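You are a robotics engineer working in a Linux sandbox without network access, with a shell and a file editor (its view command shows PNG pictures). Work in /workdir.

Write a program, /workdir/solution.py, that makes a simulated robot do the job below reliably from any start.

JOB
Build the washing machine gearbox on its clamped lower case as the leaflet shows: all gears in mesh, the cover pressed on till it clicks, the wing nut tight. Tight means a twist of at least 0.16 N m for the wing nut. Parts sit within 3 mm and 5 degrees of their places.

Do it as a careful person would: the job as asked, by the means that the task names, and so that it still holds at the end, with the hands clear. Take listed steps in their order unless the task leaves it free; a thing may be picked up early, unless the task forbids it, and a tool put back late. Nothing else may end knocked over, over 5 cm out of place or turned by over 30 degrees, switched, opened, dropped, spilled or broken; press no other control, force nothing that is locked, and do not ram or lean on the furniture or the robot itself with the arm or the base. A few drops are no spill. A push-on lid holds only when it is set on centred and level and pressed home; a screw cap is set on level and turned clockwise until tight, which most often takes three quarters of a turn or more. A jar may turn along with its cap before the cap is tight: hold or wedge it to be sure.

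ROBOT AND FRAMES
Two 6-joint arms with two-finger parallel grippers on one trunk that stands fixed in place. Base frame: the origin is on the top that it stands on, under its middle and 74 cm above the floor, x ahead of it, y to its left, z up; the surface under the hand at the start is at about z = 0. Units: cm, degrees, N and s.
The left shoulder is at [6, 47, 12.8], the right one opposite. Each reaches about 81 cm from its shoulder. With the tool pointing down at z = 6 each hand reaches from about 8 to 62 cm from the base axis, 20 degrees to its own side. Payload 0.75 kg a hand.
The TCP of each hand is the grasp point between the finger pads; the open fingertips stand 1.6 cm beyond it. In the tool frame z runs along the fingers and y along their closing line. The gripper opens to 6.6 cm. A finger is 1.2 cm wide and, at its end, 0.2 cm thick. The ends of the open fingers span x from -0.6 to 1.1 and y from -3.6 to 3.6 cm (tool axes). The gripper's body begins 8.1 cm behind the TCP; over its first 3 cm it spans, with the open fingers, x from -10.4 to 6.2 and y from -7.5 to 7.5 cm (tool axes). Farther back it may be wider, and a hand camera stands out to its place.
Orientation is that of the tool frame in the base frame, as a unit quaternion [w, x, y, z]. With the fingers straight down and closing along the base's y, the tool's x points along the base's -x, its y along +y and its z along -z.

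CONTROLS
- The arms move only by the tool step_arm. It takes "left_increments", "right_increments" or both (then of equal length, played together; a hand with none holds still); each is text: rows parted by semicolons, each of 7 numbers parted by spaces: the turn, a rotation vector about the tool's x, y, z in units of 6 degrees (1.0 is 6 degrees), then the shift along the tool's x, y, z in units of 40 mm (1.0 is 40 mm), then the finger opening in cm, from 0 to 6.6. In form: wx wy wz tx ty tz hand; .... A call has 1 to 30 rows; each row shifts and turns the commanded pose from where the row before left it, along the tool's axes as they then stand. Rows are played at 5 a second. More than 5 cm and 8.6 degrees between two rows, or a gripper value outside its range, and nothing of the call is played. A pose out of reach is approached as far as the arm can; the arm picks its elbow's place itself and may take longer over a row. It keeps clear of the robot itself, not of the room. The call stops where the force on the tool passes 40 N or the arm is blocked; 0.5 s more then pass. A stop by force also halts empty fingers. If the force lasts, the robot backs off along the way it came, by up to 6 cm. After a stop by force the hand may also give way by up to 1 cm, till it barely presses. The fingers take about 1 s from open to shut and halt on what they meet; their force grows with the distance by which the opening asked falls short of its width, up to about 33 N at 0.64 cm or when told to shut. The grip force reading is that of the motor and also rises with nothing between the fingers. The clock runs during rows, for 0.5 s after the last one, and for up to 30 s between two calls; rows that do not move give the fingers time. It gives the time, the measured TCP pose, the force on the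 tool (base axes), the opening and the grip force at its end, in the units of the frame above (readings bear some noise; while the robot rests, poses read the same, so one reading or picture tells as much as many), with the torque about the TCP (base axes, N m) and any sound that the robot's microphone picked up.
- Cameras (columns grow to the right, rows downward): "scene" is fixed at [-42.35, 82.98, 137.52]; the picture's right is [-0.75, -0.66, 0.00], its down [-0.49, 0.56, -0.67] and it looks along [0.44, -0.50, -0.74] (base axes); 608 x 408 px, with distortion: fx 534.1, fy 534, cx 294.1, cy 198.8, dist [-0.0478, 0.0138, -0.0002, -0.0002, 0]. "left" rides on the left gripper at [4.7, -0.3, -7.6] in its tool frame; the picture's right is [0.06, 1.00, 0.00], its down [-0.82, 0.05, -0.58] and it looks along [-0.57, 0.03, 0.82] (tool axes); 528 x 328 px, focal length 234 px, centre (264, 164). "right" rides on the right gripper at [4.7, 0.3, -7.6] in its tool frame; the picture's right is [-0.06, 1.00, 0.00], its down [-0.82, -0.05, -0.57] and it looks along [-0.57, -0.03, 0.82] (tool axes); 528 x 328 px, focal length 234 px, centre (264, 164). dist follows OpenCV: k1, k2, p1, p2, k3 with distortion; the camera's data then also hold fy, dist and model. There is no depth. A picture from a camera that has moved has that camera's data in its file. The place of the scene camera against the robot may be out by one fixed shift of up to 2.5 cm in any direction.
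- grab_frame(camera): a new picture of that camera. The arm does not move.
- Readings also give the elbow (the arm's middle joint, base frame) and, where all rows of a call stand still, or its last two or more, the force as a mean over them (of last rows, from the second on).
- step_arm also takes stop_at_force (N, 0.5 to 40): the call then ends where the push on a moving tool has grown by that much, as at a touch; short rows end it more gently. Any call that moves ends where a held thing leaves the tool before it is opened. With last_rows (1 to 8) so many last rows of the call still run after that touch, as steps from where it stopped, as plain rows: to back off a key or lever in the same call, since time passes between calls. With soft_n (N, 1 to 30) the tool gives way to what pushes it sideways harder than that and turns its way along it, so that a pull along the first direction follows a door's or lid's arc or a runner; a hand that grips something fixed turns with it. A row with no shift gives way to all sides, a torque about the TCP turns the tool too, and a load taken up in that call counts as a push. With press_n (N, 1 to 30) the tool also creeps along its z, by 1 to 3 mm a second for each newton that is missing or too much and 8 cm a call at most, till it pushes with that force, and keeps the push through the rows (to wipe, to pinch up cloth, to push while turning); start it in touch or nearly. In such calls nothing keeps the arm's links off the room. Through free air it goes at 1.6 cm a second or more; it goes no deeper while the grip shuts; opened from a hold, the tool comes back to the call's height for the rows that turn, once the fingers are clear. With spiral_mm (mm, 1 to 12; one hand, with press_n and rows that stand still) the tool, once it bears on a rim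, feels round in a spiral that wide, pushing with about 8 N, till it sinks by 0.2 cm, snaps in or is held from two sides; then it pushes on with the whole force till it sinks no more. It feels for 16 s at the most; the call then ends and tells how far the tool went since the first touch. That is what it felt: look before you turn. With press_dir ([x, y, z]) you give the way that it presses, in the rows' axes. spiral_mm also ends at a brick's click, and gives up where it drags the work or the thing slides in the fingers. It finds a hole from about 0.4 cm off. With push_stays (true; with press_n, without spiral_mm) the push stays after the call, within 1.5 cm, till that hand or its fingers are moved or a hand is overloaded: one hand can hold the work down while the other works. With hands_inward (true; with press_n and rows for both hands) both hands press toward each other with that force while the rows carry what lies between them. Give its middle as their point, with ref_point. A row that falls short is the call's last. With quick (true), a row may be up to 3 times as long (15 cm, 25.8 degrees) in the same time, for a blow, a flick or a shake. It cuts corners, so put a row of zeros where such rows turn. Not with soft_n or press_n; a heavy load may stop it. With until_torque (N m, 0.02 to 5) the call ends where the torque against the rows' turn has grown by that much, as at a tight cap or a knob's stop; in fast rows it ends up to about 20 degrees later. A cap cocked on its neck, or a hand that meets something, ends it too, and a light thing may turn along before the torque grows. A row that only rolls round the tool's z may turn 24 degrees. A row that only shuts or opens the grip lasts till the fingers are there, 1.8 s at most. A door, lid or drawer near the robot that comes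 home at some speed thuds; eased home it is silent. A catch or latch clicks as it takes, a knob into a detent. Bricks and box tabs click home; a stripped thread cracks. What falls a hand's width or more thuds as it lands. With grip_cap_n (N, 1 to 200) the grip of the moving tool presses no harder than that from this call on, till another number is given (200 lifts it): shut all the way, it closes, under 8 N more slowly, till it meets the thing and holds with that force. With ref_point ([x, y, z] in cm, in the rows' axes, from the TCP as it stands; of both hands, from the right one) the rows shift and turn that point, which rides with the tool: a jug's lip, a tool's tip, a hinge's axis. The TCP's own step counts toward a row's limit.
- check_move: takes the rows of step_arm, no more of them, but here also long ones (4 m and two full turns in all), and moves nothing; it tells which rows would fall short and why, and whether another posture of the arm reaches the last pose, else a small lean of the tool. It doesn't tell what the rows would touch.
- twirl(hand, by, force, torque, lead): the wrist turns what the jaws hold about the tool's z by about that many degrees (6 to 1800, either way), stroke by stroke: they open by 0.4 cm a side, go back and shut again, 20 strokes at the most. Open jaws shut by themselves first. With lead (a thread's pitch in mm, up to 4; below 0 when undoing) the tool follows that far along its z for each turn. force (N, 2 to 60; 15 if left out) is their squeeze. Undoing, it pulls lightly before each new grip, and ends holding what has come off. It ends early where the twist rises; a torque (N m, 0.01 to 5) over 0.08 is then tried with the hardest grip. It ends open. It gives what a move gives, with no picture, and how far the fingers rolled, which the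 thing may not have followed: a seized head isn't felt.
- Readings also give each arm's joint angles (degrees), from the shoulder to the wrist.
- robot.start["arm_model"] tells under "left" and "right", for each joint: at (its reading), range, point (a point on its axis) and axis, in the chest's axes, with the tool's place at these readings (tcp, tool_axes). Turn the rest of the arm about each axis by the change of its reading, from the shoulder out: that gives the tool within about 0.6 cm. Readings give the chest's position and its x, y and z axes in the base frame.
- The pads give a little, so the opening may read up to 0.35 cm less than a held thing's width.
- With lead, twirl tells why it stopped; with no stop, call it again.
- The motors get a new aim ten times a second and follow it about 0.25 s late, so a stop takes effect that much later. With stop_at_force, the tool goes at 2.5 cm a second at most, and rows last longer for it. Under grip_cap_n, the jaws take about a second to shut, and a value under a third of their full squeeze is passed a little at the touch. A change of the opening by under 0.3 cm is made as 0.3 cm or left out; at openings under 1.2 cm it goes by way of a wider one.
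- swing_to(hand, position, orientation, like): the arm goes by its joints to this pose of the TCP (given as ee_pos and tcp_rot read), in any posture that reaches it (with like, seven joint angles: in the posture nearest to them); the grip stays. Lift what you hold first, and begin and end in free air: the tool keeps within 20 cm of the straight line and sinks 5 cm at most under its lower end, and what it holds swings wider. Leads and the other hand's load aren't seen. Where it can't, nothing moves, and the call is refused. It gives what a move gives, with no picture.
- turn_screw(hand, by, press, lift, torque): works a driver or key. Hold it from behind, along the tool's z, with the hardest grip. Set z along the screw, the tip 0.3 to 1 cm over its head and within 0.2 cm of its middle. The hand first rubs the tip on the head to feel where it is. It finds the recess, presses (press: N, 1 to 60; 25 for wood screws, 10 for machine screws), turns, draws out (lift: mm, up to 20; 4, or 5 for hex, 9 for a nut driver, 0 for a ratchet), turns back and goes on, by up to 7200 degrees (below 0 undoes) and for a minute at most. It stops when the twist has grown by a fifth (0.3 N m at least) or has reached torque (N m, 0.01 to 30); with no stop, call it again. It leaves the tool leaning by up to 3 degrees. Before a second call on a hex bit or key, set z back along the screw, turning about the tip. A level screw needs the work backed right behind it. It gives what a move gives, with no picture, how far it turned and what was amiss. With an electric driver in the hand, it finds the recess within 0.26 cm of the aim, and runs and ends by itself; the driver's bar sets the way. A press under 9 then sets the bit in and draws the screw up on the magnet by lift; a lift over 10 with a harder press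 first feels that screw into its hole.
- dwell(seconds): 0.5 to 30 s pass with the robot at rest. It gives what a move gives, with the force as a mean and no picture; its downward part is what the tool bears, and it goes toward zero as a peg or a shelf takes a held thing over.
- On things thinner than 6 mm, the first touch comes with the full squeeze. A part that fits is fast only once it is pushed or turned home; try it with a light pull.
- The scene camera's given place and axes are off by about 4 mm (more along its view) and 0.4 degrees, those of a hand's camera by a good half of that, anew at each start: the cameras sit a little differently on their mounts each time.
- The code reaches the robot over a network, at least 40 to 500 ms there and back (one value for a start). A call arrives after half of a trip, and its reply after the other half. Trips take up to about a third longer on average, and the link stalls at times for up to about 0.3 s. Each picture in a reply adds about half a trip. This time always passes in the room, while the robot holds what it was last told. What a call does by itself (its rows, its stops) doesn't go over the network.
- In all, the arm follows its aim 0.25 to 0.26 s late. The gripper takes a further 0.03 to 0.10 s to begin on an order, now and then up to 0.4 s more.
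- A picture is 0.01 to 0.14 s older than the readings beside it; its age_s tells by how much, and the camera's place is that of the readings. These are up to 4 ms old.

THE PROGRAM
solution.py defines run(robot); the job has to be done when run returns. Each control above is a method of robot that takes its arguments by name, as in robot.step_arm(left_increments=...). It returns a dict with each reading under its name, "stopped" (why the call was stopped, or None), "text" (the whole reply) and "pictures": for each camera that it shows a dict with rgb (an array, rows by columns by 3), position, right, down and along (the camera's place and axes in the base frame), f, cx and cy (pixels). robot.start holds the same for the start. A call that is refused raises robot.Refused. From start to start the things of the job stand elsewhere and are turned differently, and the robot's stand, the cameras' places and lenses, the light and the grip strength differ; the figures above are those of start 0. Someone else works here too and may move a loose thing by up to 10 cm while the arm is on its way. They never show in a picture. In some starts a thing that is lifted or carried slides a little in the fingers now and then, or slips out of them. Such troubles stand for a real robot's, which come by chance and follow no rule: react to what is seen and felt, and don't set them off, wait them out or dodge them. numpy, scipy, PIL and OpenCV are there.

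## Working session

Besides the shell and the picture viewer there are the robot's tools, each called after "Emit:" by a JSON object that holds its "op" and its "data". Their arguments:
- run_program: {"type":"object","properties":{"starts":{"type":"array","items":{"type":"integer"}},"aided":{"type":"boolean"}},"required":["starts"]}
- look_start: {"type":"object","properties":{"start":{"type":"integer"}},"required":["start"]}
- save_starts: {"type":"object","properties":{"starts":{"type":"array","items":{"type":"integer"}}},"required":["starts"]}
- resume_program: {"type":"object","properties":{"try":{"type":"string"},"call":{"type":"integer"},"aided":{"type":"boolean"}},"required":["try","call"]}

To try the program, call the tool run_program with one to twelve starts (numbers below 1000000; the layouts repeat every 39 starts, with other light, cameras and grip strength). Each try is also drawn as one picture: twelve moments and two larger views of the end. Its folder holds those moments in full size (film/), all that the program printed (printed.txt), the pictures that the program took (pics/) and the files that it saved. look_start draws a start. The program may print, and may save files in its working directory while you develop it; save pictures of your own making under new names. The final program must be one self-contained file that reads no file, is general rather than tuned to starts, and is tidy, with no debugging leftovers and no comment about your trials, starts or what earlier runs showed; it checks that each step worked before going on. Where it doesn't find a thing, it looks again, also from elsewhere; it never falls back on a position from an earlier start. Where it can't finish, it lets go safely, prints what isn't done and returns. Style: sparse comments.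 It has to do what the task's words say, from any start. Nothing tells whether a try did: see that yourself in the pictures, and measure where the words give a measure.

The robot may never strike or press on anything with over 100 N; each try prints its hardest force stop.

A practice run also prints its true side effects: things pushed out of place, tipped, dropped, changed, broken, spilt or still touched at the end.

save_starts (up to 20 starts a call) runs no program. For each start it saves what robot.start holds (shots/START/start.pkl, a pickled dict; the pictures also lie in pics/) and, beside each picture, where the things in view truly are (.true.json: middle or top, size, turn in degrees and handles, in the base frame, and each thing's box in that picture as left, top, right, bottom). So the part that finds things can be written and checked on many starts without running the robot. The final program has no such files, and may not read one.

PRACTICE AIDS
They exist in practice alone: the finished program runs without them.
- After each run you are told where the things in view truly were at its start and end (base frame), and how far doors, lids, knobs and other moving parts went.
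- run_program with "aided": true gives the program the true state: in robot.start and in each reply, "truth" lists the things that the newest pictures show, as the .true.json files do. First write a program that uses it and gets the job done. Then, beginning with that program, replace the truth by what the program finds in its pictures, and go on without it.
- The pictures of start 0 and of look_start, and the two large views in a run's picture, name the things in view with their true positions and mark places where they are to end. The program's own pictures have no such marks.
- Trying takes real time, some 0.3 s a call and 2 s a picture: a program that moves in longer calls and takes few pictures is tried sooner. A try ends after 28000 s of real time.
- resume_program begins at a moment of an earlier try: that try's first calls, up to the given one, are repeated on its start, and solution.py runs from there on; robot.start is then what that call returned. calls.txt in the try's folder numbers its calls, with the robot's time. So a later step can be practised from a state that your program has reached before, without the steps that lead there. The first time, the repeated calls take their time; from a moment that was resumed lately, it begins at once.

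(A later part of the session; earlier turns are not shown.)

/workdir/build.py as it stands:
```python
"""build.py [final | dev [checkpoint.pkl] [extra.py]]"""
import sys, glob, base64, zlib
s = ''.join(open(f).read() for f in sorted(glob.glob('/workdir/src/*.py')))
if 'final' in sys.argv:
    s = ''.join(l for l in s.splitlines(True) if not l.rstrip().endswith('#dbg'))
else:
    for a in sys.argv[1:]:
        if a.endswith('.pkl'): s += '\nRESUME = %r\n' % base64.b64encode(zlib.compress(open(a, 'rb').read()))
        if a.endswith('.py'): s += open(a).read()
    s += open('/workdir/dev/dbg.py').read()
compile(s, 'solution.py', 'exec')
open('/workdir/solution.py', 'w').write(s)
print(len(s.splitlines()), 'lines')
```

```bash
cd /workdir && cat src/e_arm.py
```

```text
# ---------------------------------------------------------------- the arms

class Trouble(Exception):
    """A step did not work, but may the next time."""


class Hopeless(Exception):
    """The job cannot be finished."""


class Arm:
    """One arm. Its joints stick and sag, so it is told to go a little beyond where it should."""

    LOW = np.array([-170, -100, 24, -165, 12, -166])
    HIGH = np.array([170, 68, 172, 165, 122, 166])
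    STIFF = np.array([75, 460, 400, 135, 65, 18])  # N cm a degree
    # Spread of what the readings miss: joint zeros, the camera's mount, bending, the bench's height.
    SPREAD = np.array([1.5, 1.5, 2, 2.5, 2.5, 3, 0.25, 0.25, 0.25, 0.25, 0.25, 0.25,
                       0.6, 0.6, 0.6, 0.4, 0.1])

    def __init__(self, robot, name):
        self.robot, self.name = robot, name
        self.inward = 1 if name == 'right' else -1
        self.shoulder = np.array([6, -47 * self.inward, 12.8])
        self.error = np.zeros(len(self.SPREAD))
        self.trail = np.zeros((2, 6))
        self.opening = 6.6
        self.heard, self.failed = [], []
        self.take(robot.start)
        self.aim = self.bench = self.load = None
        self.nominal_mount = inv(self.forward(self.q)) @ camera_frame(robot.start['pictures'][name])

    def take(self, reply):
        self.reply = reply
        self.listen(reply)
        self.width = reply[self.name + '_width']
        turn = Rotation.from_quat(np.roll(reply[self.name + '_tcp_rot'], -1))
        self.q = self.inverse(frame(reply[self.name + '_ee_pos'], turn.as_matrix()))

    def listen(self, reply):
        self.heard += re.findall('[a-z]+', str(reply.get('heard') or ''))

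    def forward(self, q):
        upper = rz(q[0]) @ ry(q[1])
        fore = upper @ ry(q[2])
        hand = fore @ rz(q[3]) @ ry(q[4]) @ rz(q[5])
        return frame(self.shoulder + upper @ [5.955, 0, 30] + 30 * fore[:, 2] + 19.97 * hand[:, 2], hand)

    def inverse(self, T):
        wrist = T[:3, 3] - 19.97 * T[:3, 2] - self.shoulder
        waist, d, upper = bearing(wrist), norm(wrist), 30.585
        lift = bearing([wrist[2], norm(wrist[:2])]) - acos((upper ** 2 + d * d - 900) / (2 * upper * d))
        elbow = acos((d * d - upper ** 2 - 900) / (60 * upper))
        M = (rz(waist) @ ry(lift + elbow)).T @ T[:3, :3]
        return np.array([waist, lift - 11.227, elbow + 11.227,
                         bearing(M[:, 2]), acos(M[2, 2]), bearing(M[2] * [-1, 1, 1])])

    @staticmethod
    def levers(q):
        """How far the upper arm, the forearm and the hand point outward."""
        hand = ry(q[1] + q[2]) @ rz(q[3]) @ ry(q[4])
        return np.sin(np.radians(q[1] + 11.2)), np.sin(np.radians(q[1] + q[2])), hand[0, 2]

    def offsets(self, q, error):
        upper, fore, hand = self.levers(q)
        return error[:6] + [0, error[12] * upper + error[13] * fore, error[14] * fore, 0, error[15] * hand, 0]

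    def tool(self, q=None, error=None):
        """Where the tool truly is at these readings."""
        q = self.q if q is None else q
        error = self.error if error is None else error
        return raised(self.forward(q + self.offsets(q, error)), error[16])

    def mount(self, error=None):
        return nudge(frame(), (self.error if error is None else error)[6:12]) @ self.nominal_mount

    def joints(self, T):
        q = self.inverse(raised(T, -self.error[16]))
        return q - self.offsets(q - self.offsets(q, self.error), self.error)

    def allows(self, q, spare=0.0):
        return np.all((q > self.LOW + spare * np.array([1, 1, 2, 1, 1, 1])) & (q < self.HIGH - spare))

    def sticking(self, q):
        """Reading less aim, for each joint as it turns backward (row 0) and forward (row 1)."""
        upper, fore, hand = self.levers(q)
        sag = np.array([0, 1.15 * upper + 0.75 * fore + 0.1 * hand, 0.33 * fore + 0.1 * hand, 0, 0.2 * hand, 0])
        grip = np.array([0.17, 0.35, 0.25, 0.15, 0.2, 0.22]) + 0.58 * abs(sag)
        return np.array([sag + grip, sag - grip]) + self.trail

    def give(self, q, force):
        """How far the joints give under a force at the fingertips."""
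        tip = apply(self.forward(q), TIP)
        J = np.array([apply(self.forward(q + 0.01 * e), TIP) - tip for e in np.eye(6)]) / np.radians(0.01)
        return J @ force / self.STIFF

    def attitude(self, T):
        R = rz(-bearing(T[:3, 3] - self.shoulder)) @ T[:3, :3] @ DOWN
        return Rotation.from_matrix(R).as_euler('YXZ', degrees=True)

    def pose(self, azimuth, radius, z, attitude=(0, 0, 0)):
        R = rz(azimuth) @ Rotation.from_euler('YXZ', attitude, degrees=True).as_matrix() @ DOWN
        return frame(self.shoulder * [1, 1, 0] + radius * heading(azimuth) + z * UP, R)

    def line(self, A, B, step):
        """Poses along a straight line, bent outward where it would come near the arm's base."""
        a, b = A[:3, 3] - self.shoulder, B[:3, 3] - self.shoulder
        ea, eb = self.attitude(A), self.attitude(B)
        turn = norm(eb - ea + [0, 0, bearing(b) - bearing(a)])
        n = int(np.ceil(max(norm(b - a) / step, turn / min(7, 5 * step), 0.01)))
        least = min(norm(a[:2]), norm(b[:2]), 32)
        poses = []
        for t in np.arange(1, n + 1) / n:
            p = a + t * (b - a)
            poses.append(self.pose(bearing(p), max(norm(p[:2]), least), p[2] + self.shoulder[2], ea + t * (eb - ea)))
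        return poses

    def call(self, control, **options):
        self.take(getattr(self.robot, control)(**options))
        note('call', arm=self.name, control=control, options=options, reply=self.reply, q=self.q, aim=self.aim) #dbg
        if self.reply['stopped'] or 'out of reach' in self.reply['text']:
            self.aim = None
            raise Trouble('the %s arm stopped: %s' % (self.name, self.reply['stopped'] or 'out of reach'))
        if self.emptied():
            raise Trouble('the %s has slipped out' % self.load.kind.name)

    def emptied(self):
        return self.load and self.width < self.load.grip.width - 0.8

    def text(self, rows):
        return {self.name + '_increments': '; '.join(
            ' '.join('%.5f' % v for v in (*row[:3] / 6, *row[3:] / 4, self.opening)) for row in rows)}

    def send(self, rows, **options):
        for i in range(0, len(rows), 30):
            self.call('step_arm', **self.text(rows[i:i + 30]), **options)

    def anchor(self, afresh=False):
        """Rows count from the robot's last aim; set that outright where it is unknown or may have drifted."""
        if self.aim is None or afresh:
            aim = self.forward(self.q - self.sticking(self.q).mean(0)) if self.aim is None else self.aim
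            try:
                self.call('swing_to', hand=self.name, position=aim[:3, 3].tolist(),
                          orientation=np.roll(Rotation.from_matrix(aim[:3, :3]).as_quat(), 1).tolist(),
                          like=self.reply[self.name + '_joint angles'])
                self.aim = aim
            except self.robot.Refused:
                self.aim = self.forward(self.q) if self.aim is None else self.aim

    def follow(self, poses, forces=0.0, relax=True, **options):
        """Go through these true poses, bearing these forces at the fingertips. Relaxed, the arm does not creep on."""
        self.anchor()
        path = [self.joints(T) for T in poses]
        if not all(self.allows(q, -3) for q in path):
            raise Trouble('a pose is beyond the %s arm' % self.name)
        aims, q, way, run = [], self.q, np.zeros(6), np.zeros(6)
        for goal, force in zip(path, np.broadcast_to(forces, (len(path), 3))):
            back, ahead = self.sticking(goal)
            way = np.clip(way + (goal - q) / 0.06, -1, 1)
            q, run = goal, goal - q + run * (run * (goal - q) >= 0)
            calm = goal - (back + ahead) / 2
            aims.append(calm + (self.give(goal, -force) if force.any() else way * (back - ahead) / 2))
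        rows = []
        for aim in aims + (aims[-1:] * 4 + [calm] if relax else aims[-1:]):
            T = self.forward(aim)
            d = gap(self.aim, T)
            n = int(np.ceil(max(norm(d[:3]) / 8.4, norm(d[3:]) / 4.9, 0.01)))
            rows += [np.r_[d[:3], rot(-d[:3] * k / n) @ d[3:]] / n for k in range(n)]
            self.aim = T
        self.send(rows, **options)
        note('follow', arm=self.name, goal=goal, q=self.q, aim=aims[-1], run=run, push=forces, relax=relax, way=way, trail=self.trail.copy()) #dbg
        for j in np.flatnonzero(relax * abs(run) > 0.4):
            rates = np.where([run[j] < 0, run[j] > 0], 0.22, 0.1)
            self.trail[:, j] = np.clip(self.trail[:, j] + rates * np.clip(self.q[j] - q[j], -0.4, 0.4), -0.6, 0.6)

    def move(self, *goals, step=2.0, **options):
        poses = [self.tool()]
        for goal in goals:
            poses += self.line(poses[-1], goal, step) + [goal] * int(norm(gap(poses[-1], goal)[3:]) > 3)
        self.follow(poses[1:], **options)

    def rest(self):
        """Stop pushing, and bring any joint that is at its end back into range."""
        self.follow([self.tool(np.clip(self.q, self.LOW, self.HIGH))], relax=False)

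    def miss(self, goal, point=TIP):
        return apply(self.tool(), point) - apply(goal, point)

    def settle(self, goal, point=TIP, within=0.08):
        for _ in range(4):
            miss = self.miss(goal, point)
            if norm(miss[:2]) < within and abs(miss[2]) < 2 * within and norm(gap(self.tool(), goal)[:3]) < 1:
                break
            self.move(goal)
            within *= 1.15

    def roll(self, by):
        self.anchor()
        n = int(abs(by) / 23.9) + 1
        self.aim = self.aim @ turned(by)
        self.send([np.array([0, 0, by / n, 0, 0, 0])] * n)

    def jaws(self, opening, wait=1):
        self.opening = min(opening, 6.6)
        self.send([np.zeros(6)] * (1 + wait))
```

```bash
cd /workdir && sed -n 1,400p src/h_job.py
```

```text
# ---------------------------------------------------------------- the job

class Load:
    """A held part and its pose in the tool frame."""

    PLAY = np.array([1.5, 3.0, 3.0, 0.1, 0.06, 0.1])  # about and along the tool's axes, at the fingertips

    def __init__(self, kind, grip, pose):
        self.kind, self.grip, self.pose = kind, grip, pose
        self.covariance = self.play()
        self.score, self.seen = 0.0, False

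    def play(self):
        J = np.array([gap(self.pose, nudge(frame(TIP), 1e-3 * e) @ frame(-TIP) @ self.pose)
                      for e in np.diag(self.PLAY)]) / 1e-3
        return J.T @ J

    def sight(self, view):
        """Follow the part as it sits or slides in the fingers."""
        body, T = [(self.kind.shape, frame())], view.tool @ self.pose
        fit = view.fit(body, T, T, self.play())
        if fit.score < max(self.kind.least, 0.85 * self.score):
            starts = [view.tool @ frame(TIP, ry(a) @ rz(b)) @ frame(-TIP) @ self.pose
                      for a in range(-18, 19, 6) for b in range(-12, 13, 6)]
            others = [view.fit(body, S, S, 4 * self.play()) for S in view.search(body, starts, 20)[:4]]
            fit = max([fit] + [f for f in others if f.score > 1.1 * fit.score], key=lambda f: f.score)
        if self.kind is RING:
            fit.pose = view.by_ears(RING, fit.pose, 25)
        note('fit', kind='held ' + self.kind.name, fit=fit.__dict__.copy(), rel=gap(T, fit.pose)) #dbg
        self.seen = fit.score > 0.7 * self.kind.least
        if not self.seen:
            return
        surprise = gap(T, fit.pose)
        noise = inv(fit.information / 2 + 1e-3 * np.eye(6)) + np.diag([0.3, 0.3, 0.2, 0.02, 0.02, 0.03]) ** 2
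        prior = self.covariance + 0.01 * self.play()
        if surprise @ np.linalg.solve(prior + noise, surprise) > 16:
            say('slid', surprise) #dbg
            prior = prior + 9 * self.play()
        gain = prior @ inv(prior + noise)
        self.pose, self.covariance, self.score = nudge(self.pose, gain @ surprise), prior - gain @ prior, fit.score
        view.screens.append((self.kind.shape, view.tool @ self.pose))


class Job:
    MOST_TROUBLES = 12  # with any one part
    MOST_SUSPECTS = 12  # in any one search
    MOST_SECONDS = 4000
    SURVEY = (60, 40, -15), (80, 28, -28), (32, 38, -15), (5, 28, -28)  # azimuth, radius, lean
    FURTHER = (50, 28, -28), (20, 28, -15), (0, 36, -15), (70, 36, -15), (45, 42, 0)
    SHIFTS = [frame(r * heading(a)) for r, turns in ((0, [0]), (0.12, range(0, 720, 144)), (0.25, range(0, 1080, 135)))
              for a in turns]
    TURNS = 0, 0.7, -0.7, 1.4, -1.4, 0.3, -0.3, 1, -1, 2.1, -2.1, 2.8, -2.8

    def __init__(self, robot):
        self.robot = robot
        self.arms = Arm(robot, 'right'), Arm(robot, 'left')
        self.bench = Bench(self.arms)
        self.todo = list(ORDER)
        self.built = []  # kinds with their poses in the case's frame
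        self.case = self.main = self.drive = self.lost = None
        self.refuted = []  # poses at which a closer look found nothing
        self.busy = self.arms[1]
        self.binding = self.tight = self.finished = False

    # ---- looking

    def look(self, arm):
        reply = self.robot.grab_frame(camera=arm.name)
        arm.listen(reply)
        picture = reply['pictures'][arm.name]
        arm.q = arm.inverse(camera_frame(picture) @ inv(arm.nominal_mount))
        view = View(picture, arm)
        note('view', arm=arm.name, q=arm.q, width=arm.width, error=arm.error, load=arm.load and arm.load.pose) #dbg
        if arm.bench is None:
            arm.bench = view.bench_colour()
        if arm.load:
            arm.load.sight(view)
        return view

    def loose(self, kind):
        return [t for t in self.bench.things if t.kind is kind]

    def weed(self):
        """Keep only the best-attested things, as many as there can be."""
        kept, wanted = [], self.todo + [CASE]
        for t in sorted(self.bench.things, key=lambda t: -t.evidence - 10 * (t.kind.radius > 3)):
            apart = all(k.distance(t.pose[:3, 3]) > 0.6 * (k.kind.radius + t.kind.radius) for k in kept)
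            if t.kind in wanted and apart:
                wanted.remove(t.kind)
                kept.append(t)
        self.bench.things = kept
        return wanted

    def sweep(self, arm, azimuth, radius, lean):
        self.use(arm)
        arm.opening = 6.6
        self.rise(arm, arm.pose(azimuth * arm.inward, radius, 22, (-lean, 0, 0)))
        view = self.look(arm)
        self.bench.sight_fingers(view)
        self.scan(view)
        return view

    def scan(self, view):
        self.bench.scan(view, [kind for kind in KINDS if kind in self.todo or (kind is CASE and not self.case)])

    def survey(self):
        for arm, spot in itertools.product(self.arms, self.SURVEY):
            self.sweep(arm, *spot)
        for arm, spot in itertools.product(self.arms, self.FURTHER):
            if self.weed():
                say('survey misses', [k.name for k in self.weed()]) #dbg
                self.sweep(arm, *spot)
        if CASE in self.weed():
            raise Hopeless('the lower case is nowhere to be seen')
        self.case = self.loose(CASE)[0]
        self.main = min(self.arms, key=lambda arm: self.case.distance(arm.shoulder))

    def look_at(self, arm, place, distance, turn):
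        """A view of this place past the open fingers, with the hand turned so far from straight out."""
        ray = unit(TIP - arm.mount()[:3, 3])
        facing, obstacles = bearing(place - arm.shoulder) + turn, self.surroundings()
        poses = [(lean, hand_at(place + 3 * heading(facing), facing, lean) @ frame(ray * (10 - distance)))
                 for lean in range(-40, 45, 5)]
        cost, pose = min(((strain(arm, T, 0) + abs(lean) / 15 + crowding(T, 6.6, obstacles), T)
                          for lean, T in poses), key=first)
        self.use(arm)
        arm.opening = 6.6
        if cost < np.inf and crowding(pose, 6.6, obstacles) < 10:
            self.travel(arm, pose)
        return self.look(arm)

    def arm_for(self, place):
        return min(self.arms, key=lambda arm: max(45, norm((place - arm.shoulder)[:2])) - 10 * (arm is self.main))

    def in_reach(self, P):
        """Which of these points of the bench lie before the leaflet and where an arm can get at them."""
        x, y = P[..., 0], P[..., 1]
        free = (x > 0) & ((x < self.case.pose[0, 3] + 12.5) | (abs(y - self.case.pose[1, 3]) > 28))
        return (free & np.all([np.hypot(x - a, y - b) > r for a, b, r, _ in POSTS], axis=0)
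                & np.any([np.hypot(x - arm.shoulder[0], y - arm.shoulder[1]) < 68 for arm in self.arms], axis=0)
                & (abs(y - self.case.pose[1, 3]) < 46))

    def strange(self, view, kind):
        known = [([(t.kind.shape, frame())], t.pose, 0.6) for t in self.bench.things if t is not self.case]
        gearbox = [(CASE.shape, frame())] + [(k.shape, at) for k, at in self.built]
        return view.strange(kind, known + [(gearbox, self.case.pose, 0.1)], self.in_reach)

    def examine(self, kind, place):
        """Look from two sides for a part that lies anyhow near this place; gives the best sighting."""
        views, seats = [], self.free_seats(kind) if self.case.distance(place) < 5 else []
        for turn in (-45, 45):
            views.append(self.look_at(self.arm_for(place), place, 21 + kind.radius, turn))
            case = self.sight_case(views[-1])
            seats = [self.sight_on_case(views[-1], case, kind, at) for at in seats]
            seats = [at for at in seats if at is not None]
        if seats:
            say('examine: in its seat', truth_gap(kind, self.case.pose @ seats[0])) #dbg
            return Fit(self.case.pose @ seats[0], score=1.0)
        views[0].place()
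        places = np.mgrid[-8:8:0.5, -8:8:0.5, 0.5:12:0.5].reshape(3, -1).T + place * [1, 1, 0]
        x, y, r, top = np.array(self.obstacles()).T
        floor = (top * (np.hypot(x - places[:, :1], y - places[:, 1:2]) < r + kind.radius)).max(1)
        maps = [self.strange(view, kind) for view in views]
        sample(self, kind, place, views, None) #dbg
        fits = find_fallen(views, maps, kind, places[places[:, 2] < floor + 2])
        fellows = [t.pose for t in self.loose(kind)] + [self.case.pose @ at for k, at in self.built if k is kind]
        for fit in fits:
            fit.score -= sum(weight * (norm(T[:3, 3] - fit.pose[:3, 3]) < 1.5)
                             for weight, poses in ((0.1, self.refuted), (1, fellows)) for T in poses)
        best = max(fits or [Fit(frame(place))], key=lambda f: f.score)
        say('examine', place, '%.2f' % best.score, best.pose[:3, 3], truth_gap(kind, best.pose)) #dbg
        return best

    def wide_views(self, near):
        """Views of the bench round a place, then of all of it."""
        for offset, turn in (((0, 0), 0), ((0, 0), 70), ((0, 0), -70), ((-14, 0), 0), ((0, 16), 0), ((0, -16), 0)):
            place = near + [*offset, 0]
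            view = self.look_at(self.arm_for(place), place, 32, turn)
            self.sight_case(view)
            self.scan(view)
            yield view
        for spots in (self.SURVEY, self.FURTHER):
            for arm, spot in itertools.product(self.arms, spots):
                yield self.sweep(arm, *spot)

    def suspects(self, view, kind, near):
        """Places in the view at which something lies that is not accounted for, the nearest first."""
        places = view.on_level(view.grid(), 1.5).reshape(-1, 3)
        places = places[(norm(places - view.eye, axis=1) < 1.7 * view.eye[2]) & (norm(places - near, axis=1) < 45)]
        found = busy_places([view], [self.strange(view, kind)], min(kind.radius + 1, 5.5), places, 6)
        return sorted(found, key=lambda place: norm(place - near))

    def take_in(self, kind, T):
        """Enter a part that has turned up again, be it in its very seat."""
        if not any(self.accept(at, inv(self.case.pose) @ T) for at in self.free_seats(kind)):
            self.bench.add(kind, T, 0.4, tilt_of(T) > 3.5 or T[2, 3] > 0.4).evidence = 1.0

    def search(self):
        """Look for the lost part round the place where it last was, then over the whole bench."""
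        kind, near = self.lost[0], self.lost[1][:3, 3] * [1, 1, 0]
        missing, tried, best = self.weed().count(kind), [], Fit(None)

        def untried(place):
            return len(tried) < self.MOST_SUSPECTS and all(norm((place - other)[:2]) > 4 for other in tried)

        for view in self.wide_views(near) if missing else ():
            if self.weed().count(kind) < missing:
                for thing in self.loose(kind):
                    if not thing.fallen and any(thing.distance(T[:3, 3]) < 1.5 for T in self.refuted):
                        thing.fallen = True
                        self.bench.loosen(thing, 0.4, 5)
                return
            gearbox = [self.case.pose[:3, 3] + 3 * UP] * int(self.case.distance(near) < 7)
            for place in itertools.islice(filter(untried, gearbox + self.suspects(view, kind, near)), 3):
                while untried(place):
                    tried.append(place)
                    fit = self.examine(kind, place)
                    if fit.score > max(0.47 if kind is SUN else 0.4, best.score - 0.1):
                        best, place = fit, apply(fit.pose, kind.middle)
                if best.score > 0.52:
                    return self.take_in(kind, best.pose)
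        if missing and best.pose is None:
            raise Hopeless('the %s is nowhere to be seen' % kind.name)
        if missing:
            self.take_in(kind, best.pose)

    def gearbox(self):
        body = [(CASE.shape, frame())]
        for kind, at in self.built:
            body += [(kind.round, at), (blank(1.7, 1.5), at)] if kind in (PLANET, SUN) else [(kind.shape, at)]
        return body

    def sight_case(self, view):
        """The case's pose as it shows in this view."""
        body, T = self.gearbox(), self.case.pose
        doubt = self.bench.doubt(view, T, self.case)
        reach = int(np.clip(3 * np.sqrt(doubt[3, 3] + doubt[4, 4]) * view.f / norm(T[:3, 3] - view.eye), 4, 30))
        fits = [view.fit(body, S, T, doubt) for S in [T] + view.search(body, [T], reach)]
        fit = max(fits, key=lambda f: f.score)
        note('fit', kind='gearbox', fit=fit.__dict__.copy(), rel=gap(T, fit.pose)) #dbg
        if fit.score < 0.45 or fit.length < 150:
            return self.case.pose
        self.bench.update(view, self.case, fit)
        weight = np.linalg.solve(fit.information / 2 + inv(Bench.UNMODELLED), fit.information / 2)
        return nudge(self.case.pose, weight @ gap(self.case.pose, fit.pose))

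    def sight_on_case(self, view, case, kind, at):
        """The pose, in the case's frame, of a part that sits at about this place, or None."""
        view = view.behind([(k.shape, T) for k, T in self.built if T is not at], case)
        turn = 3 if kind in KEYED else 15 if kind is DRIVE else 90
        fit = view.match(kind, case @ at, np.diag([1.5, 1.5, turn, 0.05, 0.05, 0.25]) ** 2)
        note('fit', kind='seated ' + kind.name, fit=fit.__dict__.copy(), rel=gap(case @ at, fit.pose)) #dbg
        say('seated', kind.name, '%.2f' % fit.score, gap(case @ at, fit.pose), truth_gap(kind, case @ at)) #dbg
        seen = inv(case) @ fit.pose
        return seen if fit.score > kind.least and self.sits(at, seen) else None

    @staticmethod
    def sits(at, seen):
        off = seen[:3, 3] - at[:3, 3]
        return tilt_of(seen) < 4 and norm(off[:2]) < 0.3 and abs(off[2]) < 0.35

    def accept(self, at, seen):
        """Count the next part as built if it was seen in this seat."""
        kind = self.todo[0]
        if seen is None or not self.sits(at, seen):
            return False
        if kind in KEYED and abs(wrap(yaw_of(seen) - yaw_of(at), kind.period)) > 7:
            return False
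        self.built.append((self.todo.pop(0), at if kind in KEYED else upright(at[:3, 3], yaw_of(seen))))
        return True

    # ---- moving about

    def obstacles(self, but=None):
        """Everything that the hands must keep off, as upright cylinders: x, y, radius, top."""
        things = [t.kind.extent(t.pose) for t in self.bench.things if t not in (but, self.case)]
        plate = [(*apply(self.case.pose, [x, y, 0])[:2], 2.5, 1.0)
                 for x in np.linspace(-6.4, 6.4, 5) for y in (-4.4, 0, 4.4)]
        tubes = [(*apply(self.case.pose @ at, [x, y, 0])[:2], r, at[2, 3] + top)
                 for shape, at in self.gearbox() for x, y, r, _, _, top in shape.tubes]
        return things + plate + tubes

    def surroundings(self, but=None):
        """The obstacles, the leaflet that leans behind the clamped case, and the wall at the bench's end."""
        x, y = self.case.pose[:2, 3]
        leaflet = [(x + 18 + 3 * k, y + dy, 4.5, 4 + 4 * k) for k in range(6) for dy in range(-18, 19, 4)]
        return self.obstacles(but) + leaflet + [(x, y - 553, 500, 100)]

    def travel(self, arm, goal):
        arm.anchor(afresh=True)
        arm.follow(way_to(arm, goal, self.obstacles()))

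    def rise(self, arm, goal):
        here = arm.tool()
        arm.move(eased(arm, raised(here, max(0, 16 - here[2, 3]))), goal, step=3.0)

    def park(self, arm):
        self.rise(arm, arm.pose(10 * arm.inward, 36, 24))

    def use(self, arm):
        """Only one arm at a time is over the work."""
        if self.busy is not arm:
            self.park(self.busy)
            self.busy = arm

    # ---- picking

    def free_seats(self, kind):
        """The free seats for a kind in the case's frame, turned so that all teeth mesh, the farthest first."""
        turn = {CARRIER: self.drive, PLANET: 15 - 2 * self.drive, SUN: 4 * self.drive}.get(kind, 0)
        if kind is not PLANET:
            return [upright(kind.seat * UP, turn)]
        pins = [3.01 * heading(self.drive + a) + kind.seat * UP for a in range(0, 360, 90)]
        pins.sort(key=lambda p: -norm(apply(self.case.pose, p) - self.main.shoulder))
        return [upright(p, turn) for p in pins if all(norm(at[:2, 3] - p[:2]) > 1 for _, at in self.built)]

    def seats(self, kind):
        """The next seat, in all the ways that the part may be turned in it."""
        seat = self.case.pose @ self.free_seats(kind)[0]
        return [seat @ turned(a) for a in range(0, 360, 15 if kind in (PULLEY, NUT) else kind.period)]

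    def seat_for(self, kind, G):
        return inv(self.case.pose) @ placing(self.main, kind, G, self.seats(kind))[1]

    def direct_grip(self, thing):
        """The best grip with which the main arm can take a thing straight to its seat, as (cost, grip)."""
        kind, seats = thing.kind, self.seats(thing.kind)
        grips = top_grips(kind, [0] if kind is NUT else range(-24, 25, 8))
        best = np.inf, None
        for cost, grip in pickups(self.main, kind, thing.pose, grips, self.surroundings(thing)):
            if cost < best[0]:
                best = min(best, (cost + placing(self.main, kind, grip.pose, seats)[0], grip), key=first)
        return best

    def free_spots(self, arm, kind, near, obstacles):
        """Spots on the bench where this arm can leave a part for the main arm, as (cost, spot), best first."""
        x, y, r, _ = np.array(obstacles + POSTS).T
        spots = np.mgrid[8:self.case.pose[0, 3] + 4:1.5, -36:30:1.5, 0:1].reshape(3, -1).T
        room = (np.hypot(x - spots[:, :1], y - spots[:, 1:2]) - r).min(1) - kind.radius
        cost = np.maximum(0, 4 - room) ** 2 + 20 * (room < 1.2) + norm(spots - near, axis=1) / 30
        for shoulder in (arm.shoulder, self.main.shoulder):
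            cost += (np.maximum(0, abs(norm((spots - shoulder)[:, :2], axis=1) - 41) - 9) / 3) ** 2
        chosen = []
        for k in np.argsort(cost):
            if len(chosen) < 8 and room[k] > 0.3 and all(norm(spots[k] - spot) > 4 for _, spot in chosen):
                chosen.append((cost[k], spots[k]))
        return chosen

    def staging(self, thing):
        """An arm, a grip and a pose that stand a thing within easy reach of the main arm, with their cost."""
        kind, obstacles = thing.kind, self.surroundings(thing)
        grips = top_grips(kind, range(-32, 49, 8)) + (side_grips(kind) if thing.fallen or kind is NUT else [])
        best = np.inf, None
        for arm in self.arms:
            spots = self.free_spots(arm, kind, thing.pose[:3, 3], obstacles)
            by_lean = {grip.lean: (cost, grip) for cost, grip in pickups(arm, kind, thing.pose, grips, obstacles)[::-1]}
            for cost, grip in sorted(by_lean.values(), key=first):
                if cost < best[0]:
                    more, T = setting_down(arm, kind, grip, spots, obstacles)
                    best = min(best, (cost + more, (arm, grip, T)), key=first)
        return best

    def doubt(self, thing, why):
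        self.bench.things.remove(thing)
        self.refuted.append(thing.pose)
        self.lost = thing.kind, thing.pose
        raise Trouble(why % thing.kind.name)

    def follow_up(self, arm, thing):
        view = self.look(arm)
        if not self.bench.locate(view.behind(self.gearbox(), raised(self.case.pose, -0.5)), thing):
            self.doubt(thing, 'the %s is not where it was')

    def pick(self, arm, thing, grip):
        kind, planned = thing.kind, thing.pose
        self.use(arm)
        tool = planned @ grip.pose
        above = kind.extent(planned)[3] - apply(tool, TIP)[2]
        spare = min((2, 1.5, 1), key=lambda s: crowding(tool, grip.width + s, self.surroundings(thing)) - 2 * s)

        def goal(lift):
            turn = kind.period * np.round(yaw_of(inv(thing.pose) @ planned) / kind.period)
            return backed_off(thing.pose @ turned(turn) @ grip.pose, lift)

        arm.failed.append(tool)
        arm.opening = 6.6
        self.travel(arm, eased(arm, goal(above + 4)))
        self.follow_up(arm, thing)
        arm.opening = min(6.6, grip.width + spare)
        arm.move(goal(above + 0.8))
        self.follow_up(arm, thing)
        arm.settle(goal(above + 0.8), within=0.15)
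        arm.move(goal(0.15), step=0.6)
        self.follow_up(arm, thing)
        arm.settle(goal(0))
        say('grasp', kind.name, arm.name, 'miss', arm.miss(goal(0)), 'q', arm.q.round(), truth_gap(kind, thing.pose)) #dbg
        aside = apply(inv(arm.tool()) @ goal(0), TIP)[1]
        pose = frame([0, -aside, 0]) @ inv(arm.tool()) @ thing.pose
```

```bash
cd /workdir && sed -n 400,742p src/h_job.py
```

```text
        pose = frame([0, -aside, 0]) @ inv(arm.tool()) @ thing.pose
        arm.jaws(0.0, 2)
        say('width %.2f' % arm.width) #dbg
        if abs(arm.width - grip.width + 0.15) > 0.45:
            self.doubt(thing, 'the fingers did not close on the %s as they should')
        self.bench.things.remove(thing)
        arm.load = Load(kind, grip, pose)
        arm.move(raised(arm.tool(), 1.5), step=0.6)
        self.look(arm)
        arm.failed.pop()
        self.refuted = []
        say('held %.2f' % arm.load.score, gap(pose, arm.load.pose), truth_gap(kind, arm.tool() @ arm.load.pose)) #dbg

    def release(self, arm, spread=1.2):
        """Let go of the load and rise clear of it."""
        kind, T = arm.load.kind, arm.tool() @ arm.load.pose
        arm.rest()
        arm.jaws(arm.width + spread)
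        arm.load, self.lost = None, (kind, T)
        arm.move(raised(arm.tool(), kind.extent(T)[3] + 1.2 - apply(arm.tool(), TIP)[2]), step=0.8)
        return T

    def put_down(self, arm, T):
        kind = arm.load.kind
        self.travel(arm, raised(T, 1.5) @ inv(arm.load.pose))
        self.look(arm)
        arm.move(raised(T, -0.3) @ inv(arm.load.pose), step=0.3, relax=False)
        thing, self.lost = self.bench.add(kind, self.release(arm), 0.5, tilt_of(T) > 45), None
        self.follow_up(arm, thing)

    def rehearse(self, kind, G):
        """A wide part will hide the gearbox, so sight it first from where the hand will then be."""
        self.use(self.main)
        self.main.opening = 6.6
        self.travel(self.main, raised(self.case.pose @ self.seat_for(kind, G), kind.entries[0] + 0.4) @ G)
        for _ in range(2):
            self.sight_case(self.look(self.main))

    def fetch(self, kind):
        """Get a part of this kind into the main hand."""
        for _ in range(5):
            if not self.loose(kind):
                self.lost = kind, self.case.pose
                raise Trouble('no %s has been seen' % kind.name)
            things = [t for t in self.loose(kind) if t.fallen] or self.loose(kind)
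            cost, grip, thing = min(((*self.direct_grip(t), t) for t in things), key=first)
            say('plan', kind.name, thing.pose[:2, 3], 'cost %.1f' % cost) #dbg
            detour, plan = self.staging(thing) if cost > 4.5 else (np.inf, None)
            if grip and cost < detour + 3:
                if kind in (COVER, PULLEY):
                    self.rehearse(kind, grip.pose)
                return self.pick(self.main, thing, grip)
            if plan is None:
                self.doubt(thing, 'the %s cannot be gripped as it seems to lie')
            arm, grip, T = plan
            say('stage', arm.name, T[:2, 3], 'cost %.1f' % detour, 'lean', grip.lean, 'width', grip.width, 'tilt %.0f' % tilt_of(T)) #dbg
            self.pick(arm, thing, grip)
            self.put_down(arm, T)
        raise Trouble('the %s does not come within easy reach' % kind.name)

    # ---- fitting

    def height(self, seat, point=(0, 0, 0)):
        return apply(inv(seat) @ self.main.tool() @ self.main.load.pose, point)[2]

    def line_up(self, at, lift):
        """Hold the part true over its seat; gives the seat as last seen."""
        arm = self.main
        for _ in range(3):
            seat = self.sight_case(self.look(arm)) @ at
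            if not arm.load.seen:
                raise Trouble('the %s does not show in the fingers' % arm.load.kind.name)
            goal, foot = raised(seat, lift) @ inv(arm.load.pose), arm.load.pose[:3, 3]
            miss = norm(arm.miss(goal, foot))
            say('line up', arm.miss(goal, foot), truth_gap(arm.load.kind, arm.tool() @ arm.load.pose, seat @ inv(at))) #dbg
            arm.settle(goal, foot)
            if miss < 0.3:
                break
        return seat

    def lower(self, seat, lift, twist, point=(0, 0, 0), over=raised):
        """Bring this point of the part down to a height over the seat, twisting to and fro."""
        arm, start = self.main, self.height(seat, point)
        heights = np.r_[np.linspace(start, lift, int(max(start - lift, 0) / 0.15) + 4)[1:], [lift] * 4]
        turns = twist * np.sin(np.pi / 2 * np.arange(len(heights))[::-1])
        arm.follow([over(seat @ turned(a), z) @ inv(arm.load.pose) for z, a in zip(heights, turns)], relax=False)
        say('lower %.2f -> %.2f' % (lift, self.height(seat, point)), gap(seat, arm.tool() @ arm.load.pose)[:5], arm.reply[arm.name + '_contact_force']) #dbg

    def enter(self, seat, entry, trials, twist, point=(0, 0, 0), over=raised):
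        """Peck round the seat till this point of the part sinks past a height; gives the seat that was felt."""
        arm = self.main
        for trial in trials:
            tried = seat @ trial
            arm.settle(over(tried, entry + 0.3) @ inv(arm.load.pose), apply(arm.load.pose, point))
            self.lower(tried, entry - 0.6, twist, point, over)
            if arm.load.kind is RING:  # held by its wall, it tips in the fingers where it catches
                self.look(arm)
                say('  seen %.2f' % self.height(tried, point)) #dbg
            if self.height(tried, point) < entry - 0.3:
                return tried
            arm.move(over(tried, entry + 0.3) @ inv(arm.load.pose), step=0.3)
            self.look(arm)
        raise Trouble('the %s does not go in' % arm.load.kind.name)

    def dowel_ring(self, seat):
        """Tip the ring onto the nearer dowel, then swing its other ear onto the second."""
        near = min((6.3 * heading(a) for a in (0, 180)), key=lambda p: norm(apply(self.main.load.pose, p) - TIP))

        def slanted(T, low, high):
            return raised(T, low) @ about(near, ry(np.degrees((high - low) / (2 * near[0]))))

        seat = self.enter(seat, 2.55, self.SHIFTS, 0, near, lambda T, z: slanted(T, z, z + 0.9))
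        swings = [about(near, rz(a)) for a in self.TURNS]
        self.enter(seat, 2.55, swings, 0, -near, lambda T, z: slanted(T, 1.9, z))

    def insert(self):
        arm, kind = self.main, self.main.load.kind
        at = self.seat_for(kind, inv(arm.load.pose))
        twist = 8 / kind.radius
        self.travel(arm, raised(self.case.pose @ at, kind.entries[0] + 1.0) @ inv(arm.load.pose))
        seat = self.line_up(at, kind.entries[0] + 0.4)
        if kind is RING:
            arm.move(raised(seat, 3.4) @ inv(arm.load.pose), step=0.8)
            seat = self.line_up(at, 3.0)
            self.dowel_ring(seat)
        felt = seat
        for entry in kind.entries[kind in (RING, SUN):]:
            felt = self.enter(felt, entry, self.SHIFTS, twist)
        if kind is COVER:
            self.look(arm)
            felt = self.enter(felt, 0.95, [turned(a) for a in self.TURNS], 0.5)
        if kind is NUT:
            z = self.height(felt) - 0.1
            arm.follow([felt @ upright(z * UP, -a) @ inv(arm.load.pose) for a in range(6, 140, 6)], relax=False)
        else:
            self.push_home(felt, twist)
        self.release(arm, 0.8)
        view = self.look(arm)
        if not self.accept(at, self.sight_on_case(view, self.sight_case(view), kind, at)):
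            raise Trouble('the %s does not show in its seat' % kind.name)
        self.lost = None

    def push_home(self, seat, twist):
        arm = self.main
        for trial in self.SHIFTS[:6]:
            self.lower(seat @ trial, -0.3, twist)
            if self.height(seat) < 0.3:
                return
            arm.move(raised(arm.tool(), 0.2), step=0.3)
            self.look(arm)
        raise Trouble('the %s does not go home' % arm.load.kind.name)

    def clicked(self):
        sounds = [sound for sound in self.main.heard if sound in ('snap', 'click', 'pop')]
        return COVER not in self.todo and bool(sounds) and sounds[-1] != 'pop'

    def press_cover(self):
        """Press with the fingertips on both sides of the hub, harder and harder, till it clicks."""
        arm = self.main
        self.use(arm)
        at = next(T for kind, T in self.built if kind is COVER)
        G = pickups(arm, COVER, self.case.pose @ at, top_grips(COVER, [0]), [])[0][1].pose
        arm.opening = 4.0
        if norm(arm.miss(self.case.pose @ at @ G)[:2]) > 1:
            self.travel(arm, raised(self.case.pose @ at @ G, 2.5))
        goal = self.sight_case(self.look(arm)) @ at @ G
        arm.settle(goal)
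        arm.follow([raised(goal, -z) for z in (0.2, 0.4, 0.5)], relax=False)
        arm.jaws(0.0, 2)
        touching, force = [raised(goal, -0.4)], 8 * UP
        arm.follow(touching * 2, force, relax=False)
        for push in (14, 20, 24, 27, 30, 32, 34, 35, 36):
            force = force + push * UP - arm.reply[arm.name + '_contact_force']
            arm.follow(touching * 4, force, relax=False)
            say('push', push, arm.miss(goal), arm.reply[arm.name + '_contact_force']) #dbg
            if self.clicked() or norm(arm.miss(touching[0])) > 0.6:
                break
        arm.follow(touching * 3, np.outer((0.5, 0.2, 0.05), force), relax=False)
        arm.jaws(4.0)
        arm.move(raised(goal, 2.5), step=0.8)
        if not self.clicked():
            raise Trouble('the cover has not clicked')

    def twist(self):
        return abs(self.main.reply[self.main.name + '_wrist_torque'][2])

    def spin(self, nut, G):
        """Run the nut round by its wings as far as the wrist goes; True if it begins to bind."""
        arm = self.main
        try:
            for turns in np.array_split(np.arange(4, 110 - arm.q[5], 6), 3):
                arm.follow([nut @ turned(-a) @ G for a in turns], relax=False, until_torque=0.14)
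                if self.twist() > 0.15:
                    return True
        except Trouble:
            if 'torque' not in str(arm.reply['stopped']):
                raise
            return True
        return False

    def stroke(self, nut, G):
        """Once the nut binds, turn it only a few degrees at a time."""
        arm = self.main
        self.binding = self.binding or self.spin(nut, G)
        if self.binding:
            a = yaw_of(inv(nut) @ arm.tool() @ inv(G))
            while self.twist() < 0.4 and arm.q[5] < 155:
                a -= 3
                arm.follow([nut @ turned(a + d) @ G for d in (1.5, 0)], relax=False)
                say(' step', self.twist(), 'q6 %.1f' % arm.q[5], arm.miss(nut @ G)) #dbg
            self.binding, self.tight = self.twist() > 0.15, self.twist() >= 0.4

    def sight_nut(self, G):
        """Wind the wrist back with the fingers wide round the nut, and see how the nut stands."""
        arm, at = self.main, self.built[-1][1]
        arm.jaws(6.2)
        arm.anchor(afresh=True)
        around = upright((self.case.pose @ at)[:3, 3], yaw_of(arm.tool() @ inv(G))) @ G
        if norm(arm.miss(around)) > 0.7:
            self.travel(arm, raised(around, 3))
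            arm.settle(raised(around, 3), within=0.2)
            arm.move(around, step=0.8)
        arm.roll(-110 - arm.q[5])
        view = self.look(arm)
        case = self.sight_case(view)
        seen = self.sight_on_case(view, case, NUT, at)
        if seen is None:
            raise Trouble('the wing nut does not show on the shaft')
        self.built[-1] = NUT, upright(seen[2, 3] * UP, yaw_of(seen))
        return case @ self.built[-1][1]

    def tighten(self):
        """The fingers stay just clear of the nut's body, so that they cannot tug at the shaft."""
        arm, G = self.main, hand_at(0.35 * UP, 0)
        self.use(arm)
        for _ in range(24):
            nut = self.sight_nut(G)
            self.finished = self.tight and self.built[-1][1][2, 3] < PULLEY.seat + PULLEY.height + 0.15
            if self.finished:
                return
            nut = min((nut, nut @ turned(180)), key=lambda T: abs(wrap(arm.joints(T @ G)[5] + 55)))
            arm.settle(nut @ G, within=0.12)
            arm.jaws(2.4)
            if self.tight:  # the shaft has ridden up
                say('press shaft') #dbg
                dips, pushes = (0.2, 0.4, 0.6, 0.6, 0.3, 0), (0, 0, 13, 13, 0, 0)
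                arm.follow([raised(nut @ G, -z) for z in dips], np.outer(pushes, UP))
            else:
                self.stroke(nut, G)
        raise Trouble('the wing nut does not come down tight')

    def inspect_drive(self):
        arm = self.main
        self.use(arm)
        facing, turns = bearing(self.case.pose[:3, 3] - arm.shoulder), []
        for turn, back, z in ((35, 5, 10), (-35, 5, 10), (0, 2, 7)):
            place = self.case.pose[:3, 3] - back * heading(facing + turn) + z * UP
            self.travel(arm, eased(arm, hand_at(place, facing + turn, 0)))
            view = self.look(arm)
            seen = self.sight_on_case(view, self.sight_case(view), DRIVE, frame(CARRIER.seat * UP))
            if seen is not None:
                turns.append(wrap(yaw_of(seen), 90))
        if not turns:
            raise Trouble('the square drive does not show in the case')
        self.drive = turns[-1] if abs(np.median(turns)) > 3 else 0.0

    # ---- the whole

    def recover(self, failures):
        """Get the hand free after a trouble. A part that is home, or will not come away, stays where it is."""
        arm = self.busy
        arm.take(self.robot.dwell(seconds=1.0))
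        if arm.emptied():
            self.lost, arm.load = (arm.load.kind, arm.tool() @ arm.load.pose), None
            say('dropped', self.lost[0].name, 'from', self.lost[1][:3, 3], 'case', self.case.pose[:2, 3]) #dbg
        if not arm.load:
            arm.rest()
            arm.jaws(arm.width + 1.0 * (arm.width > 0.4))
            return arm.move(eased(arm, raised(arm.tool(), max(0, 14 - arm.tool()[2, 3]))))
        kind, here = arm.load.kind, (arm.tool() @ arm.load.pose)[:3, 3]
        obstacles = self.surroundings()
        _, T = setting_down(arm, kind, arm.load.grip, self.free_spots(arm, kind, here, obstacles), obstacles)
        if T is None or failures > 2 or norm(here - self.seats(kind)[0][:3, 3]) < 0.5:
            self.release(arm)
        else:
            self.put_down(arm, T)

    def step(self):
        if self.case is None:
            self.survey()
        elif self.drive is None:
            self.inspect_drive()
        elif self.lost:
            self.search()
            self.lost = None
        elif self.todo[:1] == [PULLEY] and not self.clicked():
            self.press_cover()
        elif self.todo:
            checkpoint(self) #dbg
            self.fetch(self.todo[0])
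            self.insert()
        else:
            checkpoint(self, 'tighten') #dbg
            self.tighten()

    def build(self):
        troubles, failures = [], 0
        while not self.finished:
            try:
                if failures:
                    self.recover(failures)
                failures = 0
                if troubles.count(len(self.built)) >= self.MOST_TROUBLES or self.busy.reply['t'] > self.MOST_SECONDS:
                    raise Hopeless('too much has gone wrong')
                self.step()
            except (Trouble, self.robot.Refused) as trouble:
                say('TROUBLE', trouble) #dbg
                print('Trouble:', trouble)
                troubles.append(len(self.built))
                failures += 1
                if failures > 6:
                    raise Hopeless(str(trouble))

    def withdraw(self):
        try:
            self.park(self.busy)
        except (Trouble, self.robot.Refused) as trouble:
            print('The hand is not clear:', trouble)

    def report(self):
        left = ['fitting the ' + kind.name for kind in self.todo]
        left += ['pressing the cover home'] * (not self.clicked()) + ['tightening the wing nut'] * (not self.finished)
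        print('Not done: ' + ', '.join(left) if left else 'The gearbox is built.')


def run(robot):
    job = Job(robot)
    try:
        job.build()
    except Hopeless as reason:
        print('Giving up:', reason)
    job.withdraw()
    job.report()
```

```bash
cd /workdir && ls runs/022_start49/ck_* runs/022_start52/ck_* && python3 build.py runs/022_start49/ck_248.pkl
```

```text
runs/022_start49/ck_122.pkl
runs/022_start49/ck_145.pkl
runs/022_start49/ck_191.pkl
runs/022_start49/ck_248.pkl
runs/022_start49/ck_298.pkl
runs/022_start49/ck_30.pkl
runs/022_start49/ck_331.pkl
runs/022_start49/ck_376.pkl
runs/022_start49/ck_55.pkl
runs/022_start49/ck_77.pkl
runs/022_start49/ck_98.pkl
runs/022_start52/ck_100.pkl
runs/022_start52/ck_124.pkl
runs/022_start52/ck_151.pkl
runs/022_start52/ck_200.pkl
runs/022_start52/ck_261.pkl
runs/022_start52/ck_30.pkl
runs/022_start52/ck_311.pkl
runs/022_start52/ck_339.pkl
runs/022_start52/ck_364.pkl
runs/022_start52/ck_56.pkl
runs/022_start52/ck_77.pkl
2065 lines
```

Emit:
{"op": "resume_program", "data": {"try": "022_start49", "call": 248, "aided": true}}

```text
start 49: the program ran to its end; ended at 1005 s after 243 calls; force stops 0; side effects: none; picture: runs/023_start49/film.png
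truly, at the start (base frame, cm): planet carrier middle [44.9, 7.2, 1.6], turned -93.0 degrees; planet gear middle [36.2, 9.5, 1.2], turned 75.0 degrees; planet gear middle [15.4, 12.2, 1.2], turned 11.0 degrees; planet gear middle [18.2, -4.3, 1.2], turned -39.0 degrees; planet gear middle [22.4, 7.2, 1.2], turned 156.0 degrees; sun gear shaft middle [29.9, 25.9, 4.0], turned 122.0 degrees; ring gear middle [48.3, 23.9, 0.8], turned -113.0 degrees; belt pulley middle [13.1, -31.7, 1.1], turned -143.0 degrees; gearbox cover middle [41.1, -33.1, 1.4], turned -102.0 degrees; wing nut middle [30.9, -8.4, 1.1], turned -128.0 degrees; white relay middle [37.7, 41.7, 1.9], turned -90.0 degrees; buzzer middle [42.7, 40.5, 1.8], turned -90.0 degrees; leaflet middle [61.9, -13.5, 13.3], turned -90.0 degrees; control card middle [42.7, 46.0, 2.5], turned -90.0 degrees; ceramic fuse middle [32.7, 47.5, 2.1], turned -90.0 degrees; rectifier module middle [37.7, 48.0, 2.1], turned -90.0 degrees
truly, at the end (base frame, cm): planet carrier middle [38.7, -11.0, 3.8], turned -92.0 degrees; planet gear middle [38.5, -14.0, 4.2], turned 70.0 degrees; sun gear shaft middle [38.7, -11.0, 7.0], turned 73.0 degrees; ring gear middle [38.7, -11.0, 3.8], turned -90.0 degrees; belt pulley middle [38.7, -11.0, 8.7], turned -179.0 degrees; gearbox cover middle [38.7, -11.0, 6.0], turned -90.0 degrees; wing nut middle [38.7, -11.0, 10.9], turned 43.0 degrees; control card middle [42.7, 46.0, 2.5], turned -90.0 degrees; buzzer middle [42.7, 40.5, 1.8], turned -90.0 degrees; white relay middle [37.7, 41.7, 1.9], turned -90.0 degrees; rectifier module middle [37.7, 48.0, 2.1], turned -90.0 degrees; black film capacitor middle [42.7, 53.0, 2.5], turned -90.0 degrees; pink parts block middle [37.7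, 47.5, 1.2], turned -90.0 degrees; ceramic fuse middle [32.7, 47.5, 2.1], turned -90.0 degrees; blue can capacitor middle [37.7, 53.7, 2.4], turned -90.0 degrees; leaflet middle [61.9, -13.5, 13.3], turned -90.0 degrees
The gearbox is built.
wall 988 cpu 54 pics 46
```

```bash
cd /workdir && ls runs | tail -3 && grep " push " runs/023_start49/say.txt; echo; grep " push " runs/022_start49/say.txt; cat tmp/pr.py | head -30
```

```text
022_start86
022_start89
023_start49
[288 578s] push 14 [ 0.01  0.12 -0.44] [3.0, -0.7, 14.6]
[289 580s] push 20 [ 0.08  0.09 -0.43] [-8.2, -0.6, 16.5]
[290 582s] push 24 [ 0.02  0.16 -0.53] [24.1, 6.6, 17.3]

[287 576s] push 10 [-0.04  0.06 -0.41] [3.8, 4.5, -1.7]
[288 578s] push 17 [-0.07  0.05 -0.4 ] [8.5, 9.7, 4.9]
[289 580s] push 23 [-0.07  0.07 -0.43] [0.2, 0.5, 18.0]
[290 581s] push 28 [-0.07  0.06 -0.42] [11.0, 13.0, 12.6]
[291 583s] push 32 [-0.07  0.07 -0.42] [13.3, 16.1, 16.6]
[292 584s] push 36 [-0.09  0.07 -0.43] [16.1, 18.5, 20.5]
import sys; sys.path.insert(0,'/workdir/dev')
from off import *
for run in sys.argv[1:]:
    L=load(run); a=Arm(Fake(L),'right'); print(run)
    for c,e in zip(L,L[1:]):
        if e['tag']=='follow' and np.max(e['push'])>1.5 and c['tag']=='call':
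            r=c['reply']; R=rz(-c['q'][0]); F=R@r['right_contact_force']; T=R@r['right_wrist_torque']
            print(np.max(e['push']),'q',c['q'][[1,2,4]],'aim-q',(e['aim']-c['q'])[[1,2,4]],'F',F,'Ty %.2f'%T[1],r.get('heard') or '')
```

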